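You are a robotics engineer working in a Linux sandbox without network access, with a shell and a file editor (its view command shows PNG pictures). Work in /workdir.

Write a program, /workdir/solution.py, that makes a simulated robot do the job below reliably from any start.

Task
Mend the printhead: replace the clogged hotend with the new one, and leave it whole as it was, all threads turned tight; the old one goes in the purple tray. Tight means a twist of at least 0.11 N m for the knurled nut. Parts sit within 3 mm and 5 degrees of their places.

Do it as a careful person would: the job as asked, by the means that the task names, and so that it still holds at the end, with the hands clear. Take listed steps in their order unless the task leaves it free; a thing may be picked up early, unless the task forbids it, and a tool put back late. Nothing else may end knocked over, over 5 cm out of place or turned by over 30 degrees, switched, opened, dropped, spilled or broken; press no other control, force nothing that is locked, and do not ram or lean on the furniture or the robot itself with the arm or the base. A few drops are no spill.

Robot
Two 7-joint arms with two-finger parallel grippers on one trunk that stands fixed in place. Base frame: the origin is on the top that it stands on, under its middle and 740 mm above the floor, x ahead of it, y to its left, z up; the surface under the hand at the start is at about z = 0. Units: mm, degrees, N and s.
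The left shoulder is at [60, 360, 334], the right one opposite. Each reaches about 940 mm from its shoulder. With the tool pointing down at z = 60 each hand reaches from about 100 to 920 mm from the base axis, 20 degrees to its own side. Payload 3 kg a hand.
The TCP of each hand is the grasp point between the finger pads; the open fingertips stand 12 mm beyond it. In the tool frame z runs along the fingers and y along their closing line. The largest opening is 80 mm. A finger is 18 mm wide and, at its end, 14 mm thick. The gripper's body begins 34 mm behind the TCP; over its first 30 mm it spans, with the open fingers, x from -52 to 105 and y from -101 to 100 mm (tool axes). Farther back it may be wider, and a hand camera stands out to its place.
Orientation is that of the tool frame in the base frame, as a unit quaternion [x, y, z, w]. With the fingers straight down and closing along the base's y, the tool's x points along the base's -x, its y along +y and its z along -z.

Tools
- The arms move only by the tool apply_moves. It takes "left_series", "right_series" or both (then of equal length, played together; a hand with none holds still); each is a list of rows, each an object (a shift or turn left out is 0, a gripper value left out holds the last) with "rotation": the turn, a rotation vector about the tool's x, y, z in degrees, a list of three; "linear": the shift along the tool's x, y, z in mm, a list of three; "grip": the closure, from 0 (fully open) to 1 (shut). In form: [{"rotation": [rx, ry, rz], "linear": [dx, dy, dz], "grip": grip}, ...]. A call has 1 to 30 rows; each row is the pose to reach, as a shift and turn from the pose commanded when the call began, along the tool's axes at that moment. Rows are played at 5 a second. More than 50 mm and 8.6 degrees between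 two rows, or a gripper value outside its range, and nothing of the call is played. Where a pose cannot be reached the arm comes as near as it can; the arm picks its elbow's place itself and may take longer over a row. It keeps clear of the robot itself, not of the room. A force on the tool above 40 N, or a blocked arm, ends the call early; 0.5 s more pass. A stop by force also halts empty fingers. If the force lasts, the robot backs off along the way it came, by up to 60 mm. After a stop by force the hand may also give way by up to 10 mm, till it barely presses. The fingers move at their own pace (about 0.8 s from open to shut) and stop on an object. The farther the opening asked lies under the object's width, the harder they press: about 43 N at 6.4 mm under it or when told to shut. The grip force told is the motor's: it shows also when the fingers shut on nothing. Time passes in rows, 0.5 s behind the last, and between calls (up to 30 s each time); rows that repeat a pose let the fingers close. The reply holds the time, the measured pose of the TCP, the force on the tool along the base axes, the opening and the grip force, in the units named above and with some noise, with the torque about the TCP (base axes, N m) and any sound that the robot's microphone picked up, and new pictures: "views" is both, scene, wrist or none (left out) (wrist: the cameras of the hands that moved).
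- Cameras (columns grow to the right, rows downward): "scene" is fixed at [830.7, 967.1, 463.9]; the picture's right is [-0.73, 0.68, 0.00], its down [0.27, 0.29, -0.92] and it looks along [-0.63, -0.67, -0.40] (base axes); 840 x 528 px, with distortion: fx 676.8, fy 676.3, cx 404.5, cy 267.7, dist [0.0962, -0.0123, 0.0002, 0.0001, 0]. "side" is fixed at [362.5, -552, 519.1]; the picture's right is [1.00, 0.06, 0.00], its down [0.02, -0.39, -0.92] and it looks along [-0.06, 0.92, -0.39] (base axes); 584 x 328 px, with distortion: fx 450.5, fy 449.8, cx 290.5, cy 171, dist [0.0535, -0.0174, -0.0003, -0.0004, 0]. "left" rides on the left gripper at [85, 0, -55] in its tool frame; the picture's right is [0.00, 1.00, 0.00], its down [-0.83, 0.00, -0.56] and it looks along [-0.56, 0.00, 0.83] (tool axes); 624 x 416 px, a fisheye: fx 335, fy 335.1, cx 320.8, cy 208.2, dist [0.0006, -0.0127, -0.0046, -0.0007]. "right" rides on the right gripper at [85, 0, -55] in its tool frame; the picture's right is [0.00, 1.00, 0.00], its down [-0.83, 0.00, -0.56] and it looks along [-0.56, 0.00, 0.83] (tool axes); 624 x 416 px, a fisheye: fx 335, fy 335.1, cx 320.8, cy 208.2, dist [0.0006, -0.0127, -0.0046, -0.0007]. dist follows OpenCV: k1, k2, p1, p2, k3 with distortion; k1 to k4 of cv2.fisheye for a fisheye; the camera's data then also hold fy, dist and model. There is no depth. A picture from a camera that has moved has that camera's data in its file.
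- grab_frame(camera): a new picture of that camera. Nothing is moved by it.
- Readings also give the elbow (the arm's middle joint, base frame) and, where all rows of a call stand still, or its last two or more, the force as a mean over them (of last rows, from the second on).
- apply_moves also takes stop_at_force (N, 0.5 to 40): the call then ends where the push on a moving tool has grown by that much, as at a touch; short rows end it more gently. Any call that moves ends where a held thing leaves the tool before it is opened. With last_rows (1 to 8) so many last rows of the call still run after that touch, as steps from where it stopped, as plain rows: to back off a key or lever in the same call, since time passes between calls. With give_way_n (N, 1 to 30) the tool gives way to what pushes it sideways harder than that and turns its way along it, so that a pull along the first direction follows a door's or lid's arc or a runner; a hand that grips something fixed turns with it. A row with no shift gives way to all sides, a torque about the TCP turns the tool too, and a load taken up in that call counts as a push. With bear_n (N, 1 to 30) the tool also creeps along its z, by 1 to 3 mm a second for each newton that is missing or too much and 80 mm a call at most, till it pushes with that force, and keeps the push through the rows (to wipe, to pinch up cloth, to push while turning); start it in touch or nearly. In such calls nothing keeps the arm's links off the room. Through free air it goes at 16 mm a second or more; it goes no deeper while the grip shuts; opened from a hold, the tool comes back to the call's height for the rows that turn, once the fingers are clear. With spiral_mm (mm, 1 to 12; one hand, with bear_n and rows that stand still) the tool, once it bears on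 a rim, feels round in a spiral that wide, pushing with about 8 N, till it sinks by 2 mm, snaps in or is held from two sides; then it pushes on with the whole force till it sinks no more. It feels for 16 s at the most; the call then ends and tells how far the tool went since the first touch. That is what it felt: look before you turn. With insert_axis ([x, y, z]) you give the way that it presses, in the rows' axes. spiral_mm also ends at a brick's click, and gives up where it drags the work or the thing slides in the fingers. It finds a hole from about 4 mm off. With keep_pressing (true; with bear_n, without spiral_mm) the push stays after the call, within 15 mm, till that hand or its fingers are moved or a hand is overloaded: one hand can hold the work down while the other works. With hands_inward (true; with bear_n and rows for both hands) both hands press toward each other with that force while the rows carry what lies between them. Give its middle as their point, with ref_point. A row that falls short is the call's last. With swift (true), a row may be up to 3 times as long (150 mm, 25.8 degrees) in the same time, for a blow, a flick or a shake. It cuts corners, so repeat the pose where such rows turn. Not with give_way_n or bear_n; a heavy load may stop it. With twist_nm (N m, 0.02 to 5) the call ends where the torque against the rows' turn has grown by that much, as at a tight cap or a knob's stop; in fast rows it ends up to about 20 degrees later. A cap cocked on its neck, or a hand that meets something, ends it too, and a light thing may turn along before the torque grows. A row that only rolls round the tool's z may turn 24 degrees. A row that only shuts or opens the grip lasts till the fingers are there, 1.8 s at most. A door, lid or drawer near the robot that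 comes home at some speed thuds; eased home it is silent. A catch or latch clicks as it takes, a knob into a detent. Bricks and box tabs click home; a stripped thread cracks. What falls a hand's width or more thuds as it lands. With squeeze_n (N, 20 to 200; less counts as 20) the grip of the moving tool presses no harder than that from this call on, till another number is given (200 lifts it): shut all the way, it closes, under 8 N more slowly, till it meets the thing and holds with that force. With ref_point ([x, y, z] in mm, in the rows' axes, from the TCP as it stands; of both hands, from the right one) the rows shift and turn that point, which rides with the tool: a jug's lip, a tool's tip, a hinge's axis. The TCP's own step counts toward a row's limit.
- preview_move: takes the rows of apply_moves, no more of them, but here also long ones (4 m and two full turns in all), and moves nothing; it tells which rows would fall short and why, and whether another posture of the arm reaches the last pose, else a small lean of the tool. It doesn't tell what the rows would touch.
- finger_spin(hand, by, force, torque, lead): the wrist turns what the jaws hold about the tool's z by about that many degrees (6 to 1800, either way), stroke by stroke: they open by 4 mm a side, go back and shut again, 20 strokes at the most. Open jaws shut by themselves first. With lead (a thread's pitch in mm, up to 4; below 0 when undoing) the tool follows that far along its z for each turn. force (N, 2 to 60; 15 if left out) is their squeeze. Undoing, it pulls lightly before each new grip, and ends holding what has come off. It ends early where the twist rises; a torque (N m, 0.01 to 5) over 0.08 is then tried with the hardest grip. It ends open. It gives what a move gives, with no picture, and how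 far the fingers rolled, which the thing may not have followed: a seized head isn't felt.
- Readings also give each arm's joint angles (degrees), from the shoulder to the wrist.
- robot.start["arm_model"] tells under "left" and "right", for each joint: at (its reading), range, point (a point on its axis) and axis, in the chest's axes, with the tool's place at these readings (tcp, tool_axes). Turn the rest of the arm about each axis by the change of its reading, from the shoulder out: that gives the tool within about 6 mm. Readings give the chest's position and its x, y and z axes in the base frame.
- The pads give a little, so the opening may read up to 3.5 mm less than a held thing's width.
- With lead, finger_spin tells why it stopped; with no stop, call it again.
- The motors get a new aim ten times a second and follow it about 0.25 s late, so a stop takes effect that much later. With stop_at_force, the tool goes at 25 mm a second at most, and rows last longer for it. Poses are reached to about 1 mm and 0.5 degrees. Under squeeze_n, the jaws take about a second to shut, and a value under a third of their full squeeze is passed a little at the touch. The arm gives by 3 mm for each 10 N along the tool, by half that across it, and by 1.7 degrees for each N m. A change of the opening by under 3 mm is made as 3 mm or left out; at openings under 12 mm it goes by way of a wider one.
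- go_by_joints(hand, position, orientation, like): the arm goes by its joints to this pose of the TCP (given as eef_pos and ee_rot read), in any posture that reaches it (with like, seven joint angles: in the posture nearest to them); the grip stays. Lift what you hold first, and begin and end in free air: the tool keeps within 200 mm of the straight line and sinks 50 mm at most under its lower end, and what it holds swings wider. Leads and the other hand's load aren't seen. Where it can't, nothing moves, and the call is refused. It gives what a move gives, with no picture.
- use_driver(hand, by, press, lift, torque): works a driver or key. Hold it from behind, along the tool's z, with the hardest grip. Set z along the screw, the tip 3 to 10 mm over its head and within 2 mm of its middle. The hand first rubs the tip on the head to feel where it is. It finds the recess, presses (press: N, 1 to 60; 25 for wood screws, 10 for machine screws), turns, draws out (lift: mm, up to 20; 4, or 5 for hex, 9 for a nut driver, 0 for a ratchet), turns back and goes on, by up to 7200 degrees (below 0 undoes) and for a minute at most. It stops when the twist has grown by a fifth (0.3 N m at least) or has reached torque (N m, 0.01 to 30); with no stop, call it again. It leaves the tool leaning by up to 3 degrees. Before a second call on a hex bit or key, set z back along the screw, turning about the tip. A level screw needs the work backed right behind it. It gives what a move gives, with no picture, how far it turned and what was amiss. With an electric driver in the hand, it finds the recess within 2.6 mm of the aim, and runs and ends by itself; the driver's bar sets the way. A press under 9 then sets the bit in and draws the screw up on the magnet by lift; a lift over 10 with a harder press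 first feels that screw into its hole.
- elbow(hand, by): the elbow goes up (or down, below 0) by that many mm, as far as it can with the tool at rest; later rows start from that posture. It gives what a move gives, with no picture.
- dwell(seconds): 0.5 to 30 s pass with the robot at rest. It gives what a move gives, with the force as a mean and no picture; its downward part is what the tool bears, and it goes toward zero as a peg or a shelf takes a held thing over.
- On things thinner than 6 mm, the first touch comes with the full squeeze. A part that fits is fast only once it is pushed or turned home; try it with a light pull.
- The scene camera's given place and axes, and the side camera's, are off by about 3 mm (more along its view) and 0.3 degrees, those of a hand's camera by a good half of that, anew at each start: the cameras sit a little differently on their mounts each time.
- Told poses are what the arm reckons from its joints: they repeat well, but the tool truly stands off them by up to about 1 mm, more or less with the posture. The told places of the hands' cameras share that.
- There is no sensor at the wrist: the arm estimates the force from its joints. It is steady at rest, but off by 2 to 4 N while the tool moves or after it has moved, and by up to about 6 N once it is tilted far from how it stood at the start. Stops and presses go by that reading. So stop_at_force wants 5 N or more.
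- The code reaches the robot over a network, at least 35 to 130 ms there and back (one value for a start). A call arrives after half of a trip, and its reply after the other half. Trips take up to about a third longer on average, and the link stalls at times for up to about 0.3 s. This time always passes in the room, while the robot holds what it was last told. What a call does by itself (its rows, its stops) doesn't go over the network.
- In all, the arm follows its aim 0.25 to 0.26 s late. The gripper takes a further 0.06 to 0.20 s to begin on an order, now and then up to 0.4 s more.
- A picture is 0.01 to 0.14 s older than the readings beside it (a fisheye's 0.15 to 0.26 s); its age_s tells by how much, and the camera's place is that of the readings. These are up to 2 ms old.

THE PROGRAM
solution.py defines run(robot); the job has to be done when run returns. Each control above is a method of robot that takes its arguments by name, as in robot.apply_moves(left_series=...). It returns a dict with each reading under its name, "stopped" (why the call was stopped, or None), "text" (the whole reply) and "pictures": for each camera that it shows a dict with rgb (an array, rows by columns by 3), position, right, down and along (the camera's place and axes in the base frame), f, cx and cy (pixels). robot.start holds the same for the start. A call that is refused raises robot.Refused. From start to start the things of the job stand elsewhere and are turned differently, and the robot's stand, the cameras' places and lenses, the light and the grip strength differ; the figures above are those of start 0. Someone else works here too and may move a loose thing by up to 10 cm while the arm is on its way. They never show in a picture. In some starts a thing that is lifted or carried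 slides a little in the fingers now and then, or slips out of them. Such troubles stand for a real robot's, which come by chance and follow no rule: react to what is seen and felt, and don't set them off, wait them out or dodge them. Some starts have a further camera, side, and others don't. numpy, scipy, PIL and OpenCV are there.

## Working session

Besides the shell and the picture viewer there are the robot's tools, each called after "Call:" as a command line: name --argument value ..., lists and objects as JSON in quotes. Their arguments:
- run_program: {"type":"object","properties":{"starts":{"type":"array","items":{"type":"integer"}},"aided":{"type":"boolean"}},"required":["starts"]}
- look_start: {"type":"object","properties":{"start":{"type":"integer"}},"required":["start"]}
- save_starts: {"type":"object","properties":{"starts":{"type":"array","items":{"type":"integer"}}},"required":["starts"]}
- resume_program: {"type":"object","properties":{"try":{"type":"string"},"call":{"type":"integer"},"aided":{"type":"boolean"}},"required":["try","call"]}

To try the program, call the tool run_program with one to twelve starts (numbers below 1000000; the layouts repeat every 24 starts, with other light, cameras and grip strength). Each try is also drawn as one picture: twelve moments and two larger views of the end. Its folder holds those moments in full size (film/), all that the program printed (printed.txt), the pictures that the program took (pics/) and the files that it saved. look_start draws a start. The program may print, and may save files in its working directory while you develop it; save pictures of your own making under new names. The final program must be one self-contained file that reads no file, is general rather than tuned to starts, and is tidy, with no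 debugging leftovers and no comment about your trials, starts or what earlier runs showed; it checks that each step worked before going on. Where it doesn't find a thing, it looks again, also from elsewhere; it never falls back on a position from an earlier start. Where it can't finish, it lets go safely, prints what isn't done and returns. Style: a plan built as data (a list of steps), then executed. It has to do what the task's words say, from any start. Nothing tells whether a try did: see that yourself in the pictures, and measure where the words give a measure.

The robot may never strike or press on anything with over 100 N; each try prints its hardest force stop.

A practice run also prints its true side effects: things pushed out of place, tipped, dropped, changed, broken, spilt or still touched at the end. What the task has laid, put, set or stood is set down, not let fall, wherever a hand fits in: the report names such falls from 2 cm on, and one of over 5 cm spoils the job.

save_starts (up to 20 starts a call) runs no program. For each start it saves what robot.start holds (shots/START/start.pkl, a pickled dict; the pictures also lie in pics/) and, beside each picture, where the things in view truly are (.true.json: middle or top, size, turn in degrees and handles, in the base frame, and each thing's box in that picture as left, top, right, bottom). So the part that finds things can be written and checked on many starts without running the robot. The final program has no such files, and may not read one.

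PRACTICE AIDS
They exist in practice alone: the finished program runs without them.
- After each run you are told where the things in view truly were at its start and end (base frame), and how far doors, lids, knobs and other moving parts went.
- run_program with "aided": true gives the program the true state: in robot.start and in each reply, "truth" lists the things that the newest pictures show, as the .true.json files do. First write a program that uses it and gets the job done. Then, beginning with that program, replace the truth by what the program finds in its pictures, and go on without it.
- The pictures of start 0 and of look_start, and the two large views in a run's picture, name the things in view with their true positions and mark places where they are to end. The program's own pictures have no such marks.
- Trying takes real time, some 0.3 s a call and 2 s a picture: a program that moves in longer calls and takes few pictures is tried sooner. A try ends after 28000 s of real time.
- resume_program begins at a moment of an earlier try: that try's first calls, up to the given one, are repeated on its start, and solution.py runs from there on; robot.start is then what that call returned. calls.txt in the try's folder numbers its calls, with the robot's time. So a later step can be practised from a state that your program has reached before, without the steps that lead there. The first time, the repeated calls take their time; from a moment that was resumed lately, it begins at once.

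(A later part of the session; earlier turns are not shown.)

```bash
cd /workdir; ls; wc -l src/*; ls runs | tail -20; cat dev/x3.py
```

```text
__pycache__
dev
pics
runs
shots
solution.py
src
start0
   79 src/a_geometry.py
  106 src/b_shapes.py
  109 src/c_things.py
  236 src/d_vision.py
   96 src/e_kinematics.py
   81 src/f_room.py
  107 src/g_arm.py
  165 src/h_planner.py
  132 src/i_eyes.py
  202 src/j_job.py
  332 src/k_steps.py
 1645 total
018_start175
018_start179
018_start180
018_start184
018_start185
018_start186
018_start187
018_start188
019_start196
019_start220
019_start244
019_start268
019_start292
019_start316
019_start340
019_start364
019_start388
019_start412
019_start436
019_start460
def run(robot):
    global SPY
    SPY = Spy(robot); job = SPY.job = Job(SPY); arm = job.arms[1]; job.planner.room.fill(0 * job.planner.room.heights)
    def truth():
        v = arm.look(); c = [t for t in SPY.truth if t['name'] == 'new hotend']; return c[0] if c else None
    c = [t for t in robot.start['truth'] if t['name'] == 'new hotend'][0]
    spots = [np.array([500., -190]), np.array([660., -215])]; out = []
    for k in range(14):
        xy, yaw = np.array(c['centre'][:2]), c['yaw'] + (180 if c['tilt'] > 90 else 0)
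        P = pose(*xy, rz=yaw) @ pose(0, 3.5)
        opts = [job.planner.reach(arm, P @ pose(0, 0, 14, rz=t - 90) @ pose(ry=180), 34, lowest=150) for t in (0, 180)]
        t = int(opts[1].cost < opts[0].cost); tool = P @ pose(0, 0, 14, rz=180 * t - 90) @ pose(ry=180)
        if opts[t].joints is None: break
        if norm((arm.aim - tool)[:2, 3]) > 10 or norm(motion(arm.aim, tool)[3:]) > 8: arm.rise(); arm.swing(opts[t].joints)
        arm.move(raised(tool, 40), opening=38); c = truth()
        if c is None: break
        if norm(c['centre'][:2] - xy) > 3: out.append('moved%.0f' % norm(c['centre'][:2] - xy)); continue
        arm.move(tool, 20); arm.grip(18); w0 = arm.opening; before = carry(inv(arm.place), c['centre']); arm.load = job.things['new hotend']; arm.load.put(P, arm)
        try:
            arm.hover = 155; arm.move(raised(tool, 141), 25)
            goal = pose(*spots[k % 2], 14) @ pose(*-tool[:3, 3]) @ tool
            arm.swing(job.planner.reach(arm, goal, 34, lowest=150).joints); arm.move(raised(goal, 30)); c = truth()
            d = carry(inv(arm.place), c['centre']) - before; out.append('.' if norm(d) < 1.5 and c['tilt'] < 3 else 'slid%s t%d w%.1f' % (d.round(1), c['tilt'], arm.opening - w0))
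            arm.feel(raised(goal, -.3), 8, 6); arm.load = None; arm.grip(36)
        except Trouble as e:
            arm.load = None; arm.grip(60); z = arm.place[2, 3]; arm.move(raised(arm.aim, 200 - z)); c = truth()
            out.append('DROP z%.0f' % z + (' at %s t%d' % ((c['centre'][:2] - arm.place[:2, 3]).round(), c['tilt']) if c else ' unseen'))
            if c is None: break
        if 20 < c['tilt'] < 160: out.append('rolled')
        c = truth()
        if c is None: break
    print(*out)
```

```bash
cd /workdir; for s in 244 268 292; do echo == $s; tail -25 runs/019_start$s/log.txt | cut -c1-260; done
```

```text
== 244
 30  38.1  0+ 8s r swing<_run_code<_run_module_as_main [ 505.9 -181.8  155.2] e[-0.5  0.4  0.2] dq[-4. -0.  4. -0. -1.  0.  1.] F [-1  1  0] w 59.6 0.0 [ 30   6  -8 141   2  33   7]
 31  39.2  0+ 3s r move<_run_code<_run_module_as_main [ 506.3 -181.8   53.3] n3 e[0.  0.4 0.7] F [-1  1 -1] w 37.6 0.0 [ 31  22  -8 140   9  19   1]
 32  40.0  0+ 3s r grip<look<truth [ 506.3 -182.    53.8] n1 e[0.1 0.2 0.2] F [-1  1  0] w 37.6 0.0 [ 31  22  -8 140   9  19   1]
      pic 7 look<truth<_run_code
 34  41.0  0+ 2s r move<_run_code<_run_module_as_main [ 506.2 -182.4   14.1] n2 e[ 0.2 -0.2 -0.1] F [ 0  1 -1] w 37.6 0.1 [ 29  28  -6 138  11  14   0]
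 35  42.5  0+ 4s r grip<_run_code<_run_module_as_main [ 506.3 -182.3   13.9] n1 e[ 0.1 -0.1  0.1] F [ 0  1 -1] w 20.8 17.6 [ 29  28  -6 138  11  14   0]
 36  44.3  0+ 7s r move<_run_code<_run_module_as_main [ 506.7 -182.6  155.4] n6 e[-0.2 -0.5 -0.4] F [ 0  1 -2] w 20.8 17.4 [ 33   6 -11 141   2  33   6]
 37  45.1  0+ 4s r swing<_run_code<_run_module_as_main [ 500.4 -189.9  154.6] e[ 0.4  0.1 -0.4] F [ 0  1 -2] w 20.8 17.6 [ 32   5 -11 143   2  32   6]
 38  46.3  0+ 4s r move<_run_code<_run_module_as_main [ 500.3 -190.2   44.3] n3 e[-0.2 -0.3 -0.3] F [ 0  0 -1] w 20.8 18.1 [ 29  22  -7 141   9  17   1]
 39  47.0  0+ 3s r grip<look<truth [ 500.  -190.3   44.2] n1 e[ 0.1 -0.3 -0.2] F [ 0  1 -1] w 20.8 18.0 [ 29  22  -7 141   9  17   1]
      pic 8 look<truth<_run_code
 41  49.3  0+ 6s r feel<_run_code<_run_module_as_main [ 500.2 -190.4   14.1] n8 e[-0.1 -0.4 -0.4] F [0 1 0] w 20.8 18.5 [ 28  28  -5 140  10  13   0]
 42  50.2  0+ 3s r grip<_run_code<_run_module_as_main [ 500.2 -190.4   14. ] n1 e[-0.1 -0.4 -0.3] F [0 1 0] w 35.6 0.0 [ 28  28  -5 140  10  13   0]
 43  51.0  0+ 2s r grip<look<truth [ 500.2 -190.4   14.1] n1 e[-0.1 -0.4 -0.4] F [0 1 0] w 35.6 0.0 [ 28  28  -5 140  10  13   0]
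      pic 9 look<truth<_run_code
 45  52.1  0+ 2s r move<_run_code<_run_module_as_main [ 499.9 -190.7   54.3] n2 e[ 0.6 -0.4 -0.3] F [ 0  1 -1] w 38.8 0.0 [ 30  21  -7 142   8  18   1]
 46  52.9  0+ 1s r grip<look<truth [ 500.1 -190.7   54. ] n1 e[ 0.4 -0.5  0. ] F [ 0  1 -1] w 38.8 0.1 [ 30  21  -7 142   8  18   1]
      pic 10 look<truth<_run_code
 48  54.2  0+ 3s r move<_run_code<_run_module_as_main [ 500.3 -190.    14.1] n3 e[ 0.1  0.2 -0.1] F [ 0  1 -1] w 38.8 0.1 [ 28  27  -5 140  10  13   0]
 49  55.3  0+ 3s r grip<_run_code<_run_module_as_main [ 500.2 -190.1   14.1] n1 e[ 0.2  0.1 -0.1] F [ 0  1 -1] w 20.8 18.3 [ 28  27  -5 140  10  13   0]
 50  57.1  0+ 7s r move<_run_code<_run_module_as_main [ 500.2 -190.2  155.4] n6 e[ 0.2  0.  -0.4] F [ 0  2 -2] w 20.8 18.1 [ 31   5 -10 143   2  32   6]
   REFUSED swing<_run_code<_run_module_as_main [ 10.  25.   4. 112.  -2.  43.   1.] it found no way there; nothing moved
 51  57.9  0+ 3s r move<_run_code<_run_module_as_main [ 524.5 -194.3  138. ] n5 e[126.5  52.9 -94. ] F [ 0  0 -2] w 20.8 17.9 [ 30  10 -10 139   3  31   3] right hand out of reach, approached as far as the arm can: row 1 (row 1: the arm would meet the other ar
 52  59.1  0+ 3s r grip<_run_code<_run_module_as_main [ 524.5 -193.9  138.2] n1 e[-0.1  0.4 -0.2] F [ 0  1 -1] w 59.6 0.1 [ 30  10 -10 139   3  31   3] heard: thud
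 53  61.0  0+ 5s r move<_run_code<_run_module_as_main [ 524.3 -193.9  168.9] n2 e[ 0.   0.4 30.9] F [-1  1 -1] w 59.6 0.0 [ 69   9 -49 138  12  36  -2] right hand out of reach, approached as far as the arm can: row 2 (row 2: the arm would meet the other arm; s
== 268
  2   2.0  0+ 3s r rise<_run_code<_run_module_as_main [ 385.  -524.5  420.6] n4 e[ 0.8  0.2 -0.6] F [-2  0  0] w 80.0 0.0 [-26 -36  -1 139  -1  76 -26]
   REFUSED swing<_run_code<_run_module_as_main [ 11.  26.   1. 110.  -1.  44. -14.] it found no way there; nothing moved
  3   5.6  0+ 7s r move<_run_code<_run_module_as_main [ 671.4 -225.5   53.8] n14 e[0.7 0.2 0.2] F [-2 -2  1] w 38.1 0.0 [  0  38  13 109 -14  34  -5]
  4   6.4  0+ 3s r grip<look<truth [ 672.3 -225.6   53.5] n1 e[-0.1 -0.3  0.5] F [-3 -1  1] w 38.1 0.0 [  0  38  13 109 -14  34  -5]
      pic 1 look<truth<_run_code
  6   7.7  0+ 3s r move<_run_code<_run_module_as_main [ 671.8 -226.5   13.6] n3 e[ 0.8 -0.8  0.4] F [-1 -1  1] w 38.1 0.1 [  1  43  12 107 -15  31  -5]
  7   8.6  0+ 3s r grip<_run_code<_run_module_as_main [ 671.6 -225.6   13.6] n1 e[0.5 0.1 0.4] F [-1 -1  2] w 20.8 18.6 [  1  43  12 107 -15  31  -5]
  8  11.3  0+10s r move<_run_code<_run_module_as_main [ 671.5 -225.6  154.6] n6 e[0.6 0.1 0.4] F [-2  0 -1] w 20.8 18.6 [-40  45  59 107 -47  56  14]
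   REFUSED swing<_run_code<_run_module_as_main [  4.   5.  16. 143.  -3.  32.  -4.] it found no way there; nothing moved
  9  13.2  0+ 5s r move<_run_code<_run_module_as_main [ 499.9 -190.4   43.5] n6 e[ 0.3 -0.3  0.5] F [ 0 -1 -1] w 20.8 18.5 [-39  39  52 136 -63  34  37]
 10  13.9  0+ 2s r grip<look<truth [ 500.2 -190.5   43.7] n1 e[ 0.  -0.5  0.3] F [ 0 -1 -1] w 20.8 18.7 [-39  39  52 136 -63  34  37]
      pic 2 look<truth<_run_code
 12  16.2  0+ 8s r feel<_run_code<_run_module_as_main [ 499.7 -190.    14. ] n8 e[ 0.3  0.1 -0.3] F [-1  0  1] w 20.8 18.0 [-35  43  47 134 -68  32  40]
 13  17.2  0+ 3s r grip<_run_code<_run_module_as_main [ 499.8 -190.    13.9] n1 e[ 0.2  0.1 -0.2] F [-1  0  1] w 35.8 0.2 [-35  43  47 134 -68  32  40]
 14  17.9  0+ 3s r grip<look<truth [ 499.8 -190.    13.9] n1 e[ 0.2  0.1 -0.2] F [-1  0  1] w 35.8 0.0 [-35  43  47 134 -68  32  40]
      pic 3 look<truth<_run_code
 16  19.1  0+ 3s r move<_run_code<_run_module_as_main [ 499.7 -190.9   53.4] n2 e[ 0.6 -0.2  0.6] F [-1  0  2] w 38.7 0.1 [-40  38  54 137 -61  35  36]
 17  19.9  0+ 2s r grip<look<truth [ 499.8 -190.6   53.2] n1 e[ 0.4 -0.   0.8] F [-1  0  2] w 38.7 0.1 [-40  38  54 137 -61  35  36]
      pic 4 look<truth<_run_code
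 19  21.1  0+ 3s r move<_run_code<_run_module_as_main [ 500.  -189.9   14. ] n3 e[-0.1  0.5  0. ] F [1 0 1] w 38.7 0.1 [-35  43  47 134 -67  32  40]
 20  22.1  0+ 3s r grip<_run_code<_run_module_as_main [ 500.1 -190.4   14. ] n1 e[0. 0. 0.] F [0 0 0] w 20.8 18.7 [-35  43  47 134 -67  32  40]
 21  23.8  0+ 6s r move<_run_code<_run_module_as_main [ 499.7 -190.7  134.4] n6 e[ 0.5 -0.1 20.6] F [0 1 0] w 20.8 18.6 [-55  29  72 140 -46  40  26] right hand out of reach, approached as far as the arm can: row 6 (row 6: the arm would meet the other arm; sho
 22  25.0  0+ 4s r grip<_run_code<_run_module_as_main [ 499.7 -190.7  134.3] n1 e[0.  0.  0.1] F [0 1 0] w 59.8 0.1 [-55  29  72 140 -46  40  26] heard: thud
 23  25.7  0+ 2s r move<_run_code<_run_module_as_main [ 499.7 -190.7  134.3] n2 e[ 0.   0.  65.8] F [0 1 0] w 59.8 0.1 [-55  29  72 140 -46  40  26] right hand out of reach, approached as far as the arm can: row 1 (row 1: the arm would meet the other arm; shor
== 292
  2   2.0  0+ 3s r rise<_run_code<_run_module_as_main [ 425.8 -531.2  420.2] n5 e[ 0.9  0.5 -0.2] F [2 2 0] w 80.1 0.0 [-25 -28   0 134   0  74 -25]
   REFUSED swing<_run_code<_run_module_as_main [ 11.  26.   1. 110.  -1.  44. -14.] it found no way there; nothing moved
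  3   6.2  0+ 9s r move<_run_code<_run_module_as_main [ 671.5 -225.    54.6] n14 e[ 0.4  0.6 -0.6] F [2 2 0] w 38.1 0.0 [  0  38  13 109 -14  34  -5]
  4   7.7  0+ 4s r grip<look<truth [ 671.5 -225.1   54.6] n1 e[ 0.4  0.6 -0.6] F [2 2 0] w 38.1 0.1 [  0  38  13 109 -14  34  -5]
      pic 1 look<truth<_run_code
  6   9.0  0+ 3s r move<_run_code<_run_module_as_main [ 671.9 -225.1   14.4] n3 e[ 0.1  0.4 -0.4] F [1 0 2] w 38.1 0.0 [  1  43  11 107 -16  31  -4]
  7  10.3  0+ 4s r grip<_run_code<_run_module_as_main [ 671.8 -225.2   14.1] n1 e[ 0.2  0.3 -0.1] F [1 0 2] w 20.6 17.6 [  1  43  11 107 -16  31  -4]
  8  12.9  0+10s r move<_run_code<_run_module_as_main [ 671.2 -225.1  154.7] n6 e[0.7 0.7 0.3] F [ 1  1 -1] w 20.6 17.7 [-38  43  57 108 -44  55  13]
   REFUSED swing<_run_code<_run_module_as_main [  4.   5.  16. 143.  -3.  32.  -4.] it found no way there; nothing moved
  9  15.2  0+ 9s r move<_run_code<_run_module_as_main [ 499.1 -189.5   43.8] n6 e[0.6 0.9 0.2] F [2 2 0] w 20.6 17.5 [-40  40  53 136 -64  35  38]
 10  16.0  0+ 3s r grip<look<truth [ 499.5 -189.5   43.9] n1 e[0.2 0.7 0.1] F [2 2 0] w 20.6 17.7 [-40  40  53 136 -64  35  38]
      pic 2 look<truth<_run_code
 12  18.3  0+ 8s r feel<_run_code<_run_module_as_main [ 499.6 -189.7   13.9] n8 e[ 0.2  0.4 -0.2] F [1 1 1] w 20.6 17.9 [-36  44  49 134 -70  34  42]
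 13  19.2  0+ 4s r grip<_run_code<_run_module_as_main [ 499.7 -189.8   13.9] n1 e[ 0.2  0.3 -0.2] F [1 1 1] w 35.7 0.0 [-36  44  49 134 -70  34  42]
 14  20.0  0+ 2s r grip<look<truth [ 499.6 -189.8   13.9] n1 e[ 0.3  0.4 -0.2] F [1 1 0] w 35.7 0.1 [-36  44  49 134 -70  34  42]
      pic 3 look<truth<_run_code
 16  21.1  0+ 3s r move<_run_code<_run_module_as_main [ 498.9 -189.3   54.2] n2 e[ 0.1  0.2 -0.2] F [2 1 0] w 38.8 0.0 [-41  39  55 137 -62  36  37]
 17  21.9  0+ 2s r grip<look<truth [ 498.8 -189.2   53.8] n1 e[0.2 0.3 0.2] F [2 2 1] w 38.8 0.0 [-41  39  55 137 -62  36  37]
      pic 4 look<truth<_run_code
 19  23.2  0+ 3s r move<_run_code<_run_module_as_main [ 498.8 -189.5   14.4] n3 e[ 0.3  0.1 -0.4] F [ 1  1 -1] w 38.8 0.0 [-36  44  49 134 -70  34  41]
 20  24.2  0+ 3s r grip<_run_code<_run_module_as_main [ 499.  -189.8   13.9] n1 e[ 0.3 -0.3  0.1] F [2 1 0] w 20.6 17.3 [-36  44  49 134 -69  34  41]
 21  25.3  0+ 7s r move<_run_code<_run_module_as_main [ 498.6 -189.    75.5] n6 e[ 0.3  0.6 79.5] F [ 1  1 -2] w 20.6 17.2 [-44  36  59 138 -58  37  34] right hand out of reach, approached as far as the arm can: row 3 (row 3: the arm would meet the other arm; 
 22  26.5  0+ 3s r grip<_run_code<_run_module_as_main [ 498.6 -188.9   75.4] n1 e[-0.   0.1  0.1] F [ 1  1 -1] w 59.8 0.0 [-44  36  59 138 -58  37  34]
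 23  27.2  0+ 2s r move<_run_code<_run_module_as_main [ 498.6 -188.9   77. ] n4 e[ -0.1   0.3 123.1] F [ 2  1 -2] w 59.8 0.0 [-45  36  59 138 -58  37  34] right hand out of reach, approached as far as the arm can: row 1 (row 1: the arm would meet the other arm
```

```bash
cd /workdir; for s in 196 220 244 268 292 316 340 364 388 412 436 460; do echo == $s carries $(grep -c "w 2[01]\.[0-9] 1[0-9].*" runs/019_start$s/log.txt) left $(grep -c "left the tool" runs/019_start$s/log.txt) other $(grep -c "other ar" runs/019_start$s/log.txt); done; grep -h "left the tool" runs/01[89]*/log.txt | cut -c1-250; cat src/a_geometry.py src/b_shapes.py src/c_things.py
```

```text
== 196 carries 8 left 0 other 0
== 220 carries 0 left 0 other 0
== 244 carries 18 left 0 other 3
== 268 carries 7 left 0 other 2
== 292 carries 7 left 0 other 2
== 316 carries 3 left 0 other 2
== 340 carries 2 left 0 other 1
== 364 carries 0 left 0 other 0
== 388 carries 74 left 2 other 0
== 412 carries 5 left 0 other 2
== 436 carries 75 left 0 other 0
== 460 carries 9 left 0 other 2
125 194.3 26+25s r swing<travel<approach [331.6 340.  134.9] e[-64.9   4.4 -20.1] dq[-10.  -4.  15.  13.   3. -15. -53.] F [-1  0  0] w 16.7 0.0 [ 62  42   8  92  -8  29 -52] heard: thud stopped (right hand): the held thing left the tool; the command
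194 332.0  0+ 5s l swing<travel<approach [283.9 609.9 104.2] e[-62.9 -11.  -23. ] dq[ 16.   8. -15.  10.   9.  -6.   3.] F [ 2 -1  0] w 17.8 0.0 [ 50  16 -93 160  44  38 -41] stopped (left hand): the held thing left the tool; the commanded pose is no
252 526.9  0+ 8s l swing<travel<approach [385.  627.9 205.3] e[40.3 -0.9 50.3] dq[-12.  -4.  17.  -2.  -3.   1.   4.] F [ 1 -1  0] w 16.1 0.0 [-20 -13 -20 155 -14  30  80] heard: thud stopped (left hand): the held thing left the tool; the commanded p
 37  40.3  0+ 5s r move<_run_code<_run_module_as_main [ 659.4 -214.4  155.6] n6 e[ 0.6  0.3 -0.6] F [ 1 -3  0] w 17.9 0.1 [ 14  25  -1 112   0  43 -14] heard: thud stopped in row 6 (right hand): the held thing left the tool; the commanded pose is now
106 109.6  0+ 4s r move<_run_code<_run_module_as_main [ 498.8 -190.9   93.1] n6 e[ 0.2  0.5 61.9] F [0 0 1] w 17.9 0.0 [  6  14  14 143  -9  23 -75] stopped in row 4 (right hand): the held thing left the tool; the commanded pose is now the measured o
"""Replace the clogged hotend of a printhead and put the head together again.

Units are mm, degrees and N. A pose is a 4 x 4 matrix in the base frame. Each thing has its own
frame, with the origin under its middle; on the head, +y points from the nozzle to the motor.
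"""
import itertools
import re
from collections import namedtuple

import cv2
import numpy as np
from numpy.linalg import inv, norm
from scipy import ndimage
from scipy.spatial.transform import Rotation


class Trouble(Exception):
    """A step has not worked."""


# ------------------------------------------------------------------------------------ geometry

UP = np.array([0., 0., 1.])


def pose(x=0., y=0., z=0., rx=0., ry=0., rz=0.):
    """A shift and a rotation vector as a matrix."""
    matrix = np.eye(4)
    matrix[:3, :3] = Rotation.from_rotvec([rx, ry, rz], degrees=True).as_matrix()
    matrix[:3, 3] = x, y, z
    return matrix


def raised(matrix, by):
    return pose(z=by) @ matrix


def motion(start, end):
    """The shift and the rotation vector from one pose to another, in the axes of the first."""
    step = inv(start) @ end
    return np.r_[step[:3, 3], Rotation.from_matrix(step[:3, :3]).as_rotvec(degrees=True)]


def line(start, end, step):
    """Poses along the straight way, at most `step` mm and 8 degrees apart."""
    way = motion(start, end)
    count = int(max(norm(way[:3]) / step, norm(way[3:]) / 8)) + 1
    return [start @ pose(*way * (k + 1) / count) for k in range(count)]


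def carry(matrix, points):
    return np.asarray(points, float) @ matrix[:3, :3].T + matrix[:3, 3]


def unit(vectors):
    return vectors / (norm(vectors, axis=-1, keepdims=True) + 1e-12)


def dot(a, b):
    return (a * b).sum(-1)


def circle(degrees):
    return np.stack([np.cos(np.radians(degrees)), np.sin(np.radians(degrees))], -1)


def yaw_of(matrix):
    return np.degrees(np.arctan2(-matrix[0, 1], matrix[1, 1]))


def wrap(degrees, period=360.):
    return (degrees + period / 2) % period - period / 2


def level(matrix, z):
    """The pose with the same place and heading that stands upright at height `z`."""
    return pose(*matrix[:2, 3], z, rz=yaw_of(matrix))


# -------------------------------------------------------------------------------------- shapes

def beyond(a, b):
    """Signed distance from a square edge, given those from its two faces."""
    return np.sqrt(np.maximum(a, 0) ** 2 + np.maximum(b, 0) ** 2) + np.minimum(np.maximum(a, b), 0)


class Solid:
    """A prism with rounded corners, so a box or a cylinder, that stands on the z axis of `frame`.

    `edges` names those of its edges that show well in a picture: t(op), b(ottom) and s(ides).
    """

    def __init__(self, colour, half_x, half_y, corner, bottom, top, frame, edges):
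        self.colour, self.frame, self.edges = colour, frame, edges
        self.core, self.corner = np.array([half_x, half_y]) - corner, corner
        self.bottom, self.top = bottom, top
        outward = circle(np.arange(2.5, 360, 5))
        self.rim = np.sign(outward) * self.core + corner * outward

    def placed(self, frame):
        return Solid(self.colour, *(self.core + self.corner), self.corner, self.bottom, self.top,
                     frame @ self.frame, self.edges)

    def distance(self, points):
        """Signed distance of points from the surface."""
        x, y, z = np.moveaxis((points - self.frame[:3, 3]) @ self.frame[:3, :3], -1, 0)
        side = beyond(np.abs(x) - self.core[0], np.abs(y) - self.core[1]) - self.corner
        return beyond(side, np.maximum(self.bottom - z, z - self.top))

    def slabs(self):
        """Pairs of parallel planes, just under the surface: normal, low and high offset."""
        outward = circle(np.arange(0, 180, 22.5))
        reach = np.abs(outward) @ self.core + .98 * self.corner - .2
        normals = np.r_[np.c_[outward, 0 * reach], [UP]] @ self.frame[:3, :3].T
        shift = normals @ self.frame[:3, 3]
        return np.c_[normals, np.r_[-reach, self.bottom + .2] + shift, np.r_[reach, self.top - .2] + shift]

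    def end_edges(self):
        """Points on the two end faces' outlines, each with its direction."""
        loop = np.r_[self.rim, self.rim[:1]]
        run = np.r_[0, np.cumsum(norm(np.diff(loop, axis=0), axis=1))]
        count = 2 * int(np.clip(run[-1] / 5.5, 8, 32))
        at = (np.arange(count) + .25) / count * run[-1]
        points = np.c_[np.interp(at, run, loop[:, 0]), np.interp(at, run, loop[:, 1])]
        along = np.c_[unit(np.diff(loop, axis=0))[np.searchsorted(run, at) - 1], 0 * at]
        return [np.c_[carry(self.frame, np.c_[points, z + 0 * at]), along @ self.frame[:3, :3].T]
                for key, z in (('t', self.top), ('b', self.bottom)) if key in self.edges]

    def side_edges(self, eye):
        """Points on the two lines where the side wall ends as seen from `eye`."""
        eye = carry(inv(self.frame), eye)[:2]
        rays = self.rim - eye
        bearing = np.arctan2(rays @ [eye[1], -eye[0]], -rays @ eye)
        count = int(np.clip((self.top - self.bottom) / 3, 1, 8))
        heights = self.bottom + (np.arange(count) + .5) / count * (self.top - self.bottom)
        points = [[*self.rim[k], z] for k in (bearing.argmin(), bearing.argmax()) for z in heights]
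        return np.c_[carry(self.frame, points), np.tile(self.frame[:3, 2], (len(points), 1))]


def box(colour, half_x, y0, y1, bottom, top, x=0., corner=0., edges='tbs'):
    return Solid(colour, half_x, (y1 - y0) / 2, corner, bottom, top, pose(x, (y0 + y1) / 2), edges)


def post(colour, radius, bottom, top, x=0., y=0., edges='tbs'):
    return Solid(colour, radius, radius, radius, bottom, top, pose(x, y), edges)


def ring(radius, z, x=0., y=0., colour=None):
    """The rim of a hole or of a flat mark."""
    return post(colour, radius, z - .41, z, x, y, 't')


def barrel(colour, radius, y0, y1, edges='tbs'):
    """A cylinder on the axis of a hotend."""
    return Solid(colour, radius, radius, radius, y0, y1, pose(z=11, rx=-90), edges)


class Shape:
    """Solids that belong together, and further lines that are drawn on them."""

    def __init__(self, solids, lines=np.zeros((0, 6))):
        self.solids, self.lines = solids, lines
        self.slabs = np.array([solid.slabs() for solid in solids if solid.top - solid.bottom > .5])
        self.fixed_edges = np.vstack([lines] + [edge for solid in solids for edge in solid.end_edges()])

    def joined(self, other, frame):
        lines = np.c_[carry(frame, other.lines[:, :3]), other.lines[:, 3:] @ frame[:3, :3].T]
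        return Shape(self.solids + [solid.placed(frame) for solid in other.solids], np.r_[self.lines, lines])

    def distance(self, points):
        return np.min([solid.distance(points) for solid in self.solids if solid.top - solid.bottom > .5], 0)

    def hides(self, points, eye):
        normals = self.slabs[..., :3]
        start, slope = normals @ points.T, normals @ (eye - points).T + 1e-9
        low, high = (self.slabs[..., 3:4] - start) / slope, (self.slabs[..., 4:] - start) / slope
        enter, leave = np.minimum(low, high).max(1), np.maximum(low, high).min(1)
        return (np.maximum(enter, 0) < np.minimum(leave, 1)).any(0)

    def edges(self, eye):
        """The edge points that are seen from `eye`, each with its direction."""
        edges = np.vstack([self.fixed_edges] + [s.side_edges(eye) for s in self.solids if 's' in s.edges])
        return edges[~self.hides(edges[:, :3], eye)]


# -------------------------------------------------------------------------------------- things

STUDS = ((-20, 20), (20, -20))
STUD_TOP = 101
PITCH = .7
THREAD = 4.3  # how far a nut rises till it is free


def polyline(corners, count):
    corners = np.array(corners, float)
    return np.array([[*(a + share * (b - a)), *unit(b - a)]
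                     for a, b in zip(corners, corners[1:]) for share in (np.arange(count) + .5) / count])


def carriage_shape():
    solids = [box('dark', 57.7, -53.7, 101.7, 0, 13, corner=8.5, edges='tb'),
              box('green', 30.5, -32, 92, 24, 31, edges=''),
              box('green', 26, -32, -14, 31, 45, edges=''), box('green', 26, 14, 26, 31, 45, edges=''),
              box('pale', 21, 45, 87, 31, 66, corner=5.3, edges='t'), ring(8.87, 66, y=66), ring(5.5, 66, y=66)]
    solids += [ring(2.57, 67, x, 66 + y) for x in (-15.46, 15.46) for y in (-15.46, 15.46)]
    return Shape(solids + [post(None, 2, 45, STUD_TOP, x, y, '') for x, y in STUDS])


def plate_shape(colour, half, height, rings=(), lines=np.zeros((0, 6))):
    holes = [ring(2.28, height, x, y) for x in (-20, 20) for y in (-20, 20)]
    return Shape([box(colour, half, -half, half, 0, height, corner=3.1), *holes, *rings], lines)


def honeycomb():
    cells = [8.59 * np.array([a + b / 2, .866 * b]) for a in range(-2, 3) for b in range(-2, 3) if abs(a + b) < 3]
    return np.array([[*(cell + 3.25 * n), 7.9, -n[1], n[0], 0] for cell in cells for n in circle(np.arange(0, 360, 60))])


def bridge_shape(colour, front, gap, arch, horns=()):
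    """A bar on two legs, with a hole through each leg."""
    solids = [box(colour, 26, front, 6, arch, 13.7, edges='ts'), ring(2.39, 13.7, -20), ring(2.39, 13.7, 20)]
    solids += [box(colour, (26 - gap) / 2, front, 6, 0, arch, x=side * (26 + gap) / 2, edges='bs') for side in (-1, 1)]
    lines = [polyline([(-gap, y, arch), (gap, y, arch)], 6) for y in (front, 6)]
    lines += [polyline([(side * x, y, 10.8) for x, y in horns], 2) for side in (-1, 1) if horns]
    return Shape(solids, np.vstack(lines))


def hotend_shape(colour):
    return Shape([box(colour, 9.3, -27.5, -16.3, 1, 21.6, corner=.8), barrel('steel', 10.7, -12.2, 12.85),
                  barrel('steel', 7.75, 14, 17.8, 'ts'), barrel('steel', 5, 17.8, 23.8, ''),
                  barrel('steel', 7.8, 23.8, 27.8)])


class Thing:
    """A thing of the job, and where it is known to be: on the table, on the head or in a hand.

    `bulk` are solids that enclose it, `period` is the turn after which it looks the same, `width`
    what the fingers close on, `grip` the y and z of the TCP when they do, `seat` its pose on the head.
    """

    def __init__(self, name, shape, bulk, period=360, width=0., grip=(0., 14.), seat=None):
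        self.name, self.shape, self.bulk, self.period = name, shape, Shape(bulk), period
        self.width, self.grip, self.seat = width, grip, seat
        self.radius = max(norm(carry(s.frame, np.c_[s.rim, 0 * s.rim[:, 0]]), axis=1).max() for s in bulk)
        self.holder = self.offset = None
        self.lost = True

    @property
    def place(self):
        return self.holder.place @ self.offset if self.holder else self.offset

    def put(self, place, holder=None):
        self.holder, self.offset, self.lost = holder, inv(holder.place) @ place if holder else place, False

    def lose(self):
        """Take note that the thing has to be looked for, on the table under the place where it was."""
        self.put(level(self.place, 0))
        self.lost = True

    def grasp(self, turn=0., lean=0., side=0.):
        """The tool's pose in the thing's frame; at turn 0 the camera is on its +y side."""
        pads = pose(0, self.grip[0], self.grip[1] - 10, rz=turn - 90)
        return pads @ pose(rx=side) @ pose(ry=180 + lean) @ pose(z=-10)

    def distance(self, points):
        return self.bulk.distance(carry(inv(self.place), points))


def make_things():
    nut = Shape([post('brass', 8.65, 3, 11.85), post(None, 5, 0, 3, edges=''), ring(2.15, 11.85)])
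    duct = bridge_shape('orange', -16, 11.7, 11.6, ((25.5, -16), (15.7, -23.8), (7.3, -23.8), (11.7, -16)))
    shroud = plate_shape('green', 26.45, 9.5, [ring(19, 9.5, colour='wood')])
    fan = plate_shape('black', 24.85, 14.65, [ring(23.5, 14.65), ring(9.1, 14.6, colour='brass')])
    hotend = [box(None, 11, -35, 28, 0, 22)], 360, 22, (0, 21.5), pose(0, .4, 34)
    things = [
        Thing('carriage', carriage_shape(),
              [box(None, 58, -54, 102, 0, 13), box(None, 31, -45, 92, 0, 67), box(None, 29, -29, 29, 0, 104)]),
        Thing('tray', Shape([box('purple', 70, -55, 55, 0, 27, corner=12, edges='t')]),
              [box(None, 70, -55, 55, 0, 28, corner=12)], 180),
        Thing('new hotend', hotend_shape('red'), *hotend),
        Thing('old hotend', hotend_shape('black'), *hotend),
        Thing('clamp', bridge_shape('blue', -6, 9, 8.25), [box(None, 26, -6, 6, 0, 14)], 180, 52, (0, 17.5),
              pose(0, 20, 45)),
        Thing('duct', duct, [box(None, 26, -24, 6, 0, 14)], 360, 52, (-3, 17.5), pose(0, -20, 45)),
        Thing('shroud', shroud, [box(None, 27, -27, 27, 0, 10)], 90, 53, seat=pose(z=59)),
        Thing('fan', fan, [box(None, 25, -25, 25, 0, 15)], 90, 50, seat=pose(z=69)),
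        Thing('grille', plate_shape('pale', 25, 7.9, lines=honeycomb()), [box(None, 25, -25, 25, 0, 8)], 180, 50,
              seat=pose(z=84)),
        Thing('rear nut', nut, [post(None, 9, 0, 12)], 0, 18, seat=pose(*STUDS[0], 92)),
        Thing('front nut', nut, [post(None, 9, 0, 12)], 0, 18, seat=pose(*STUDS[1], 92)),
    ]
    return {thing.name: thing for thing in things}
```

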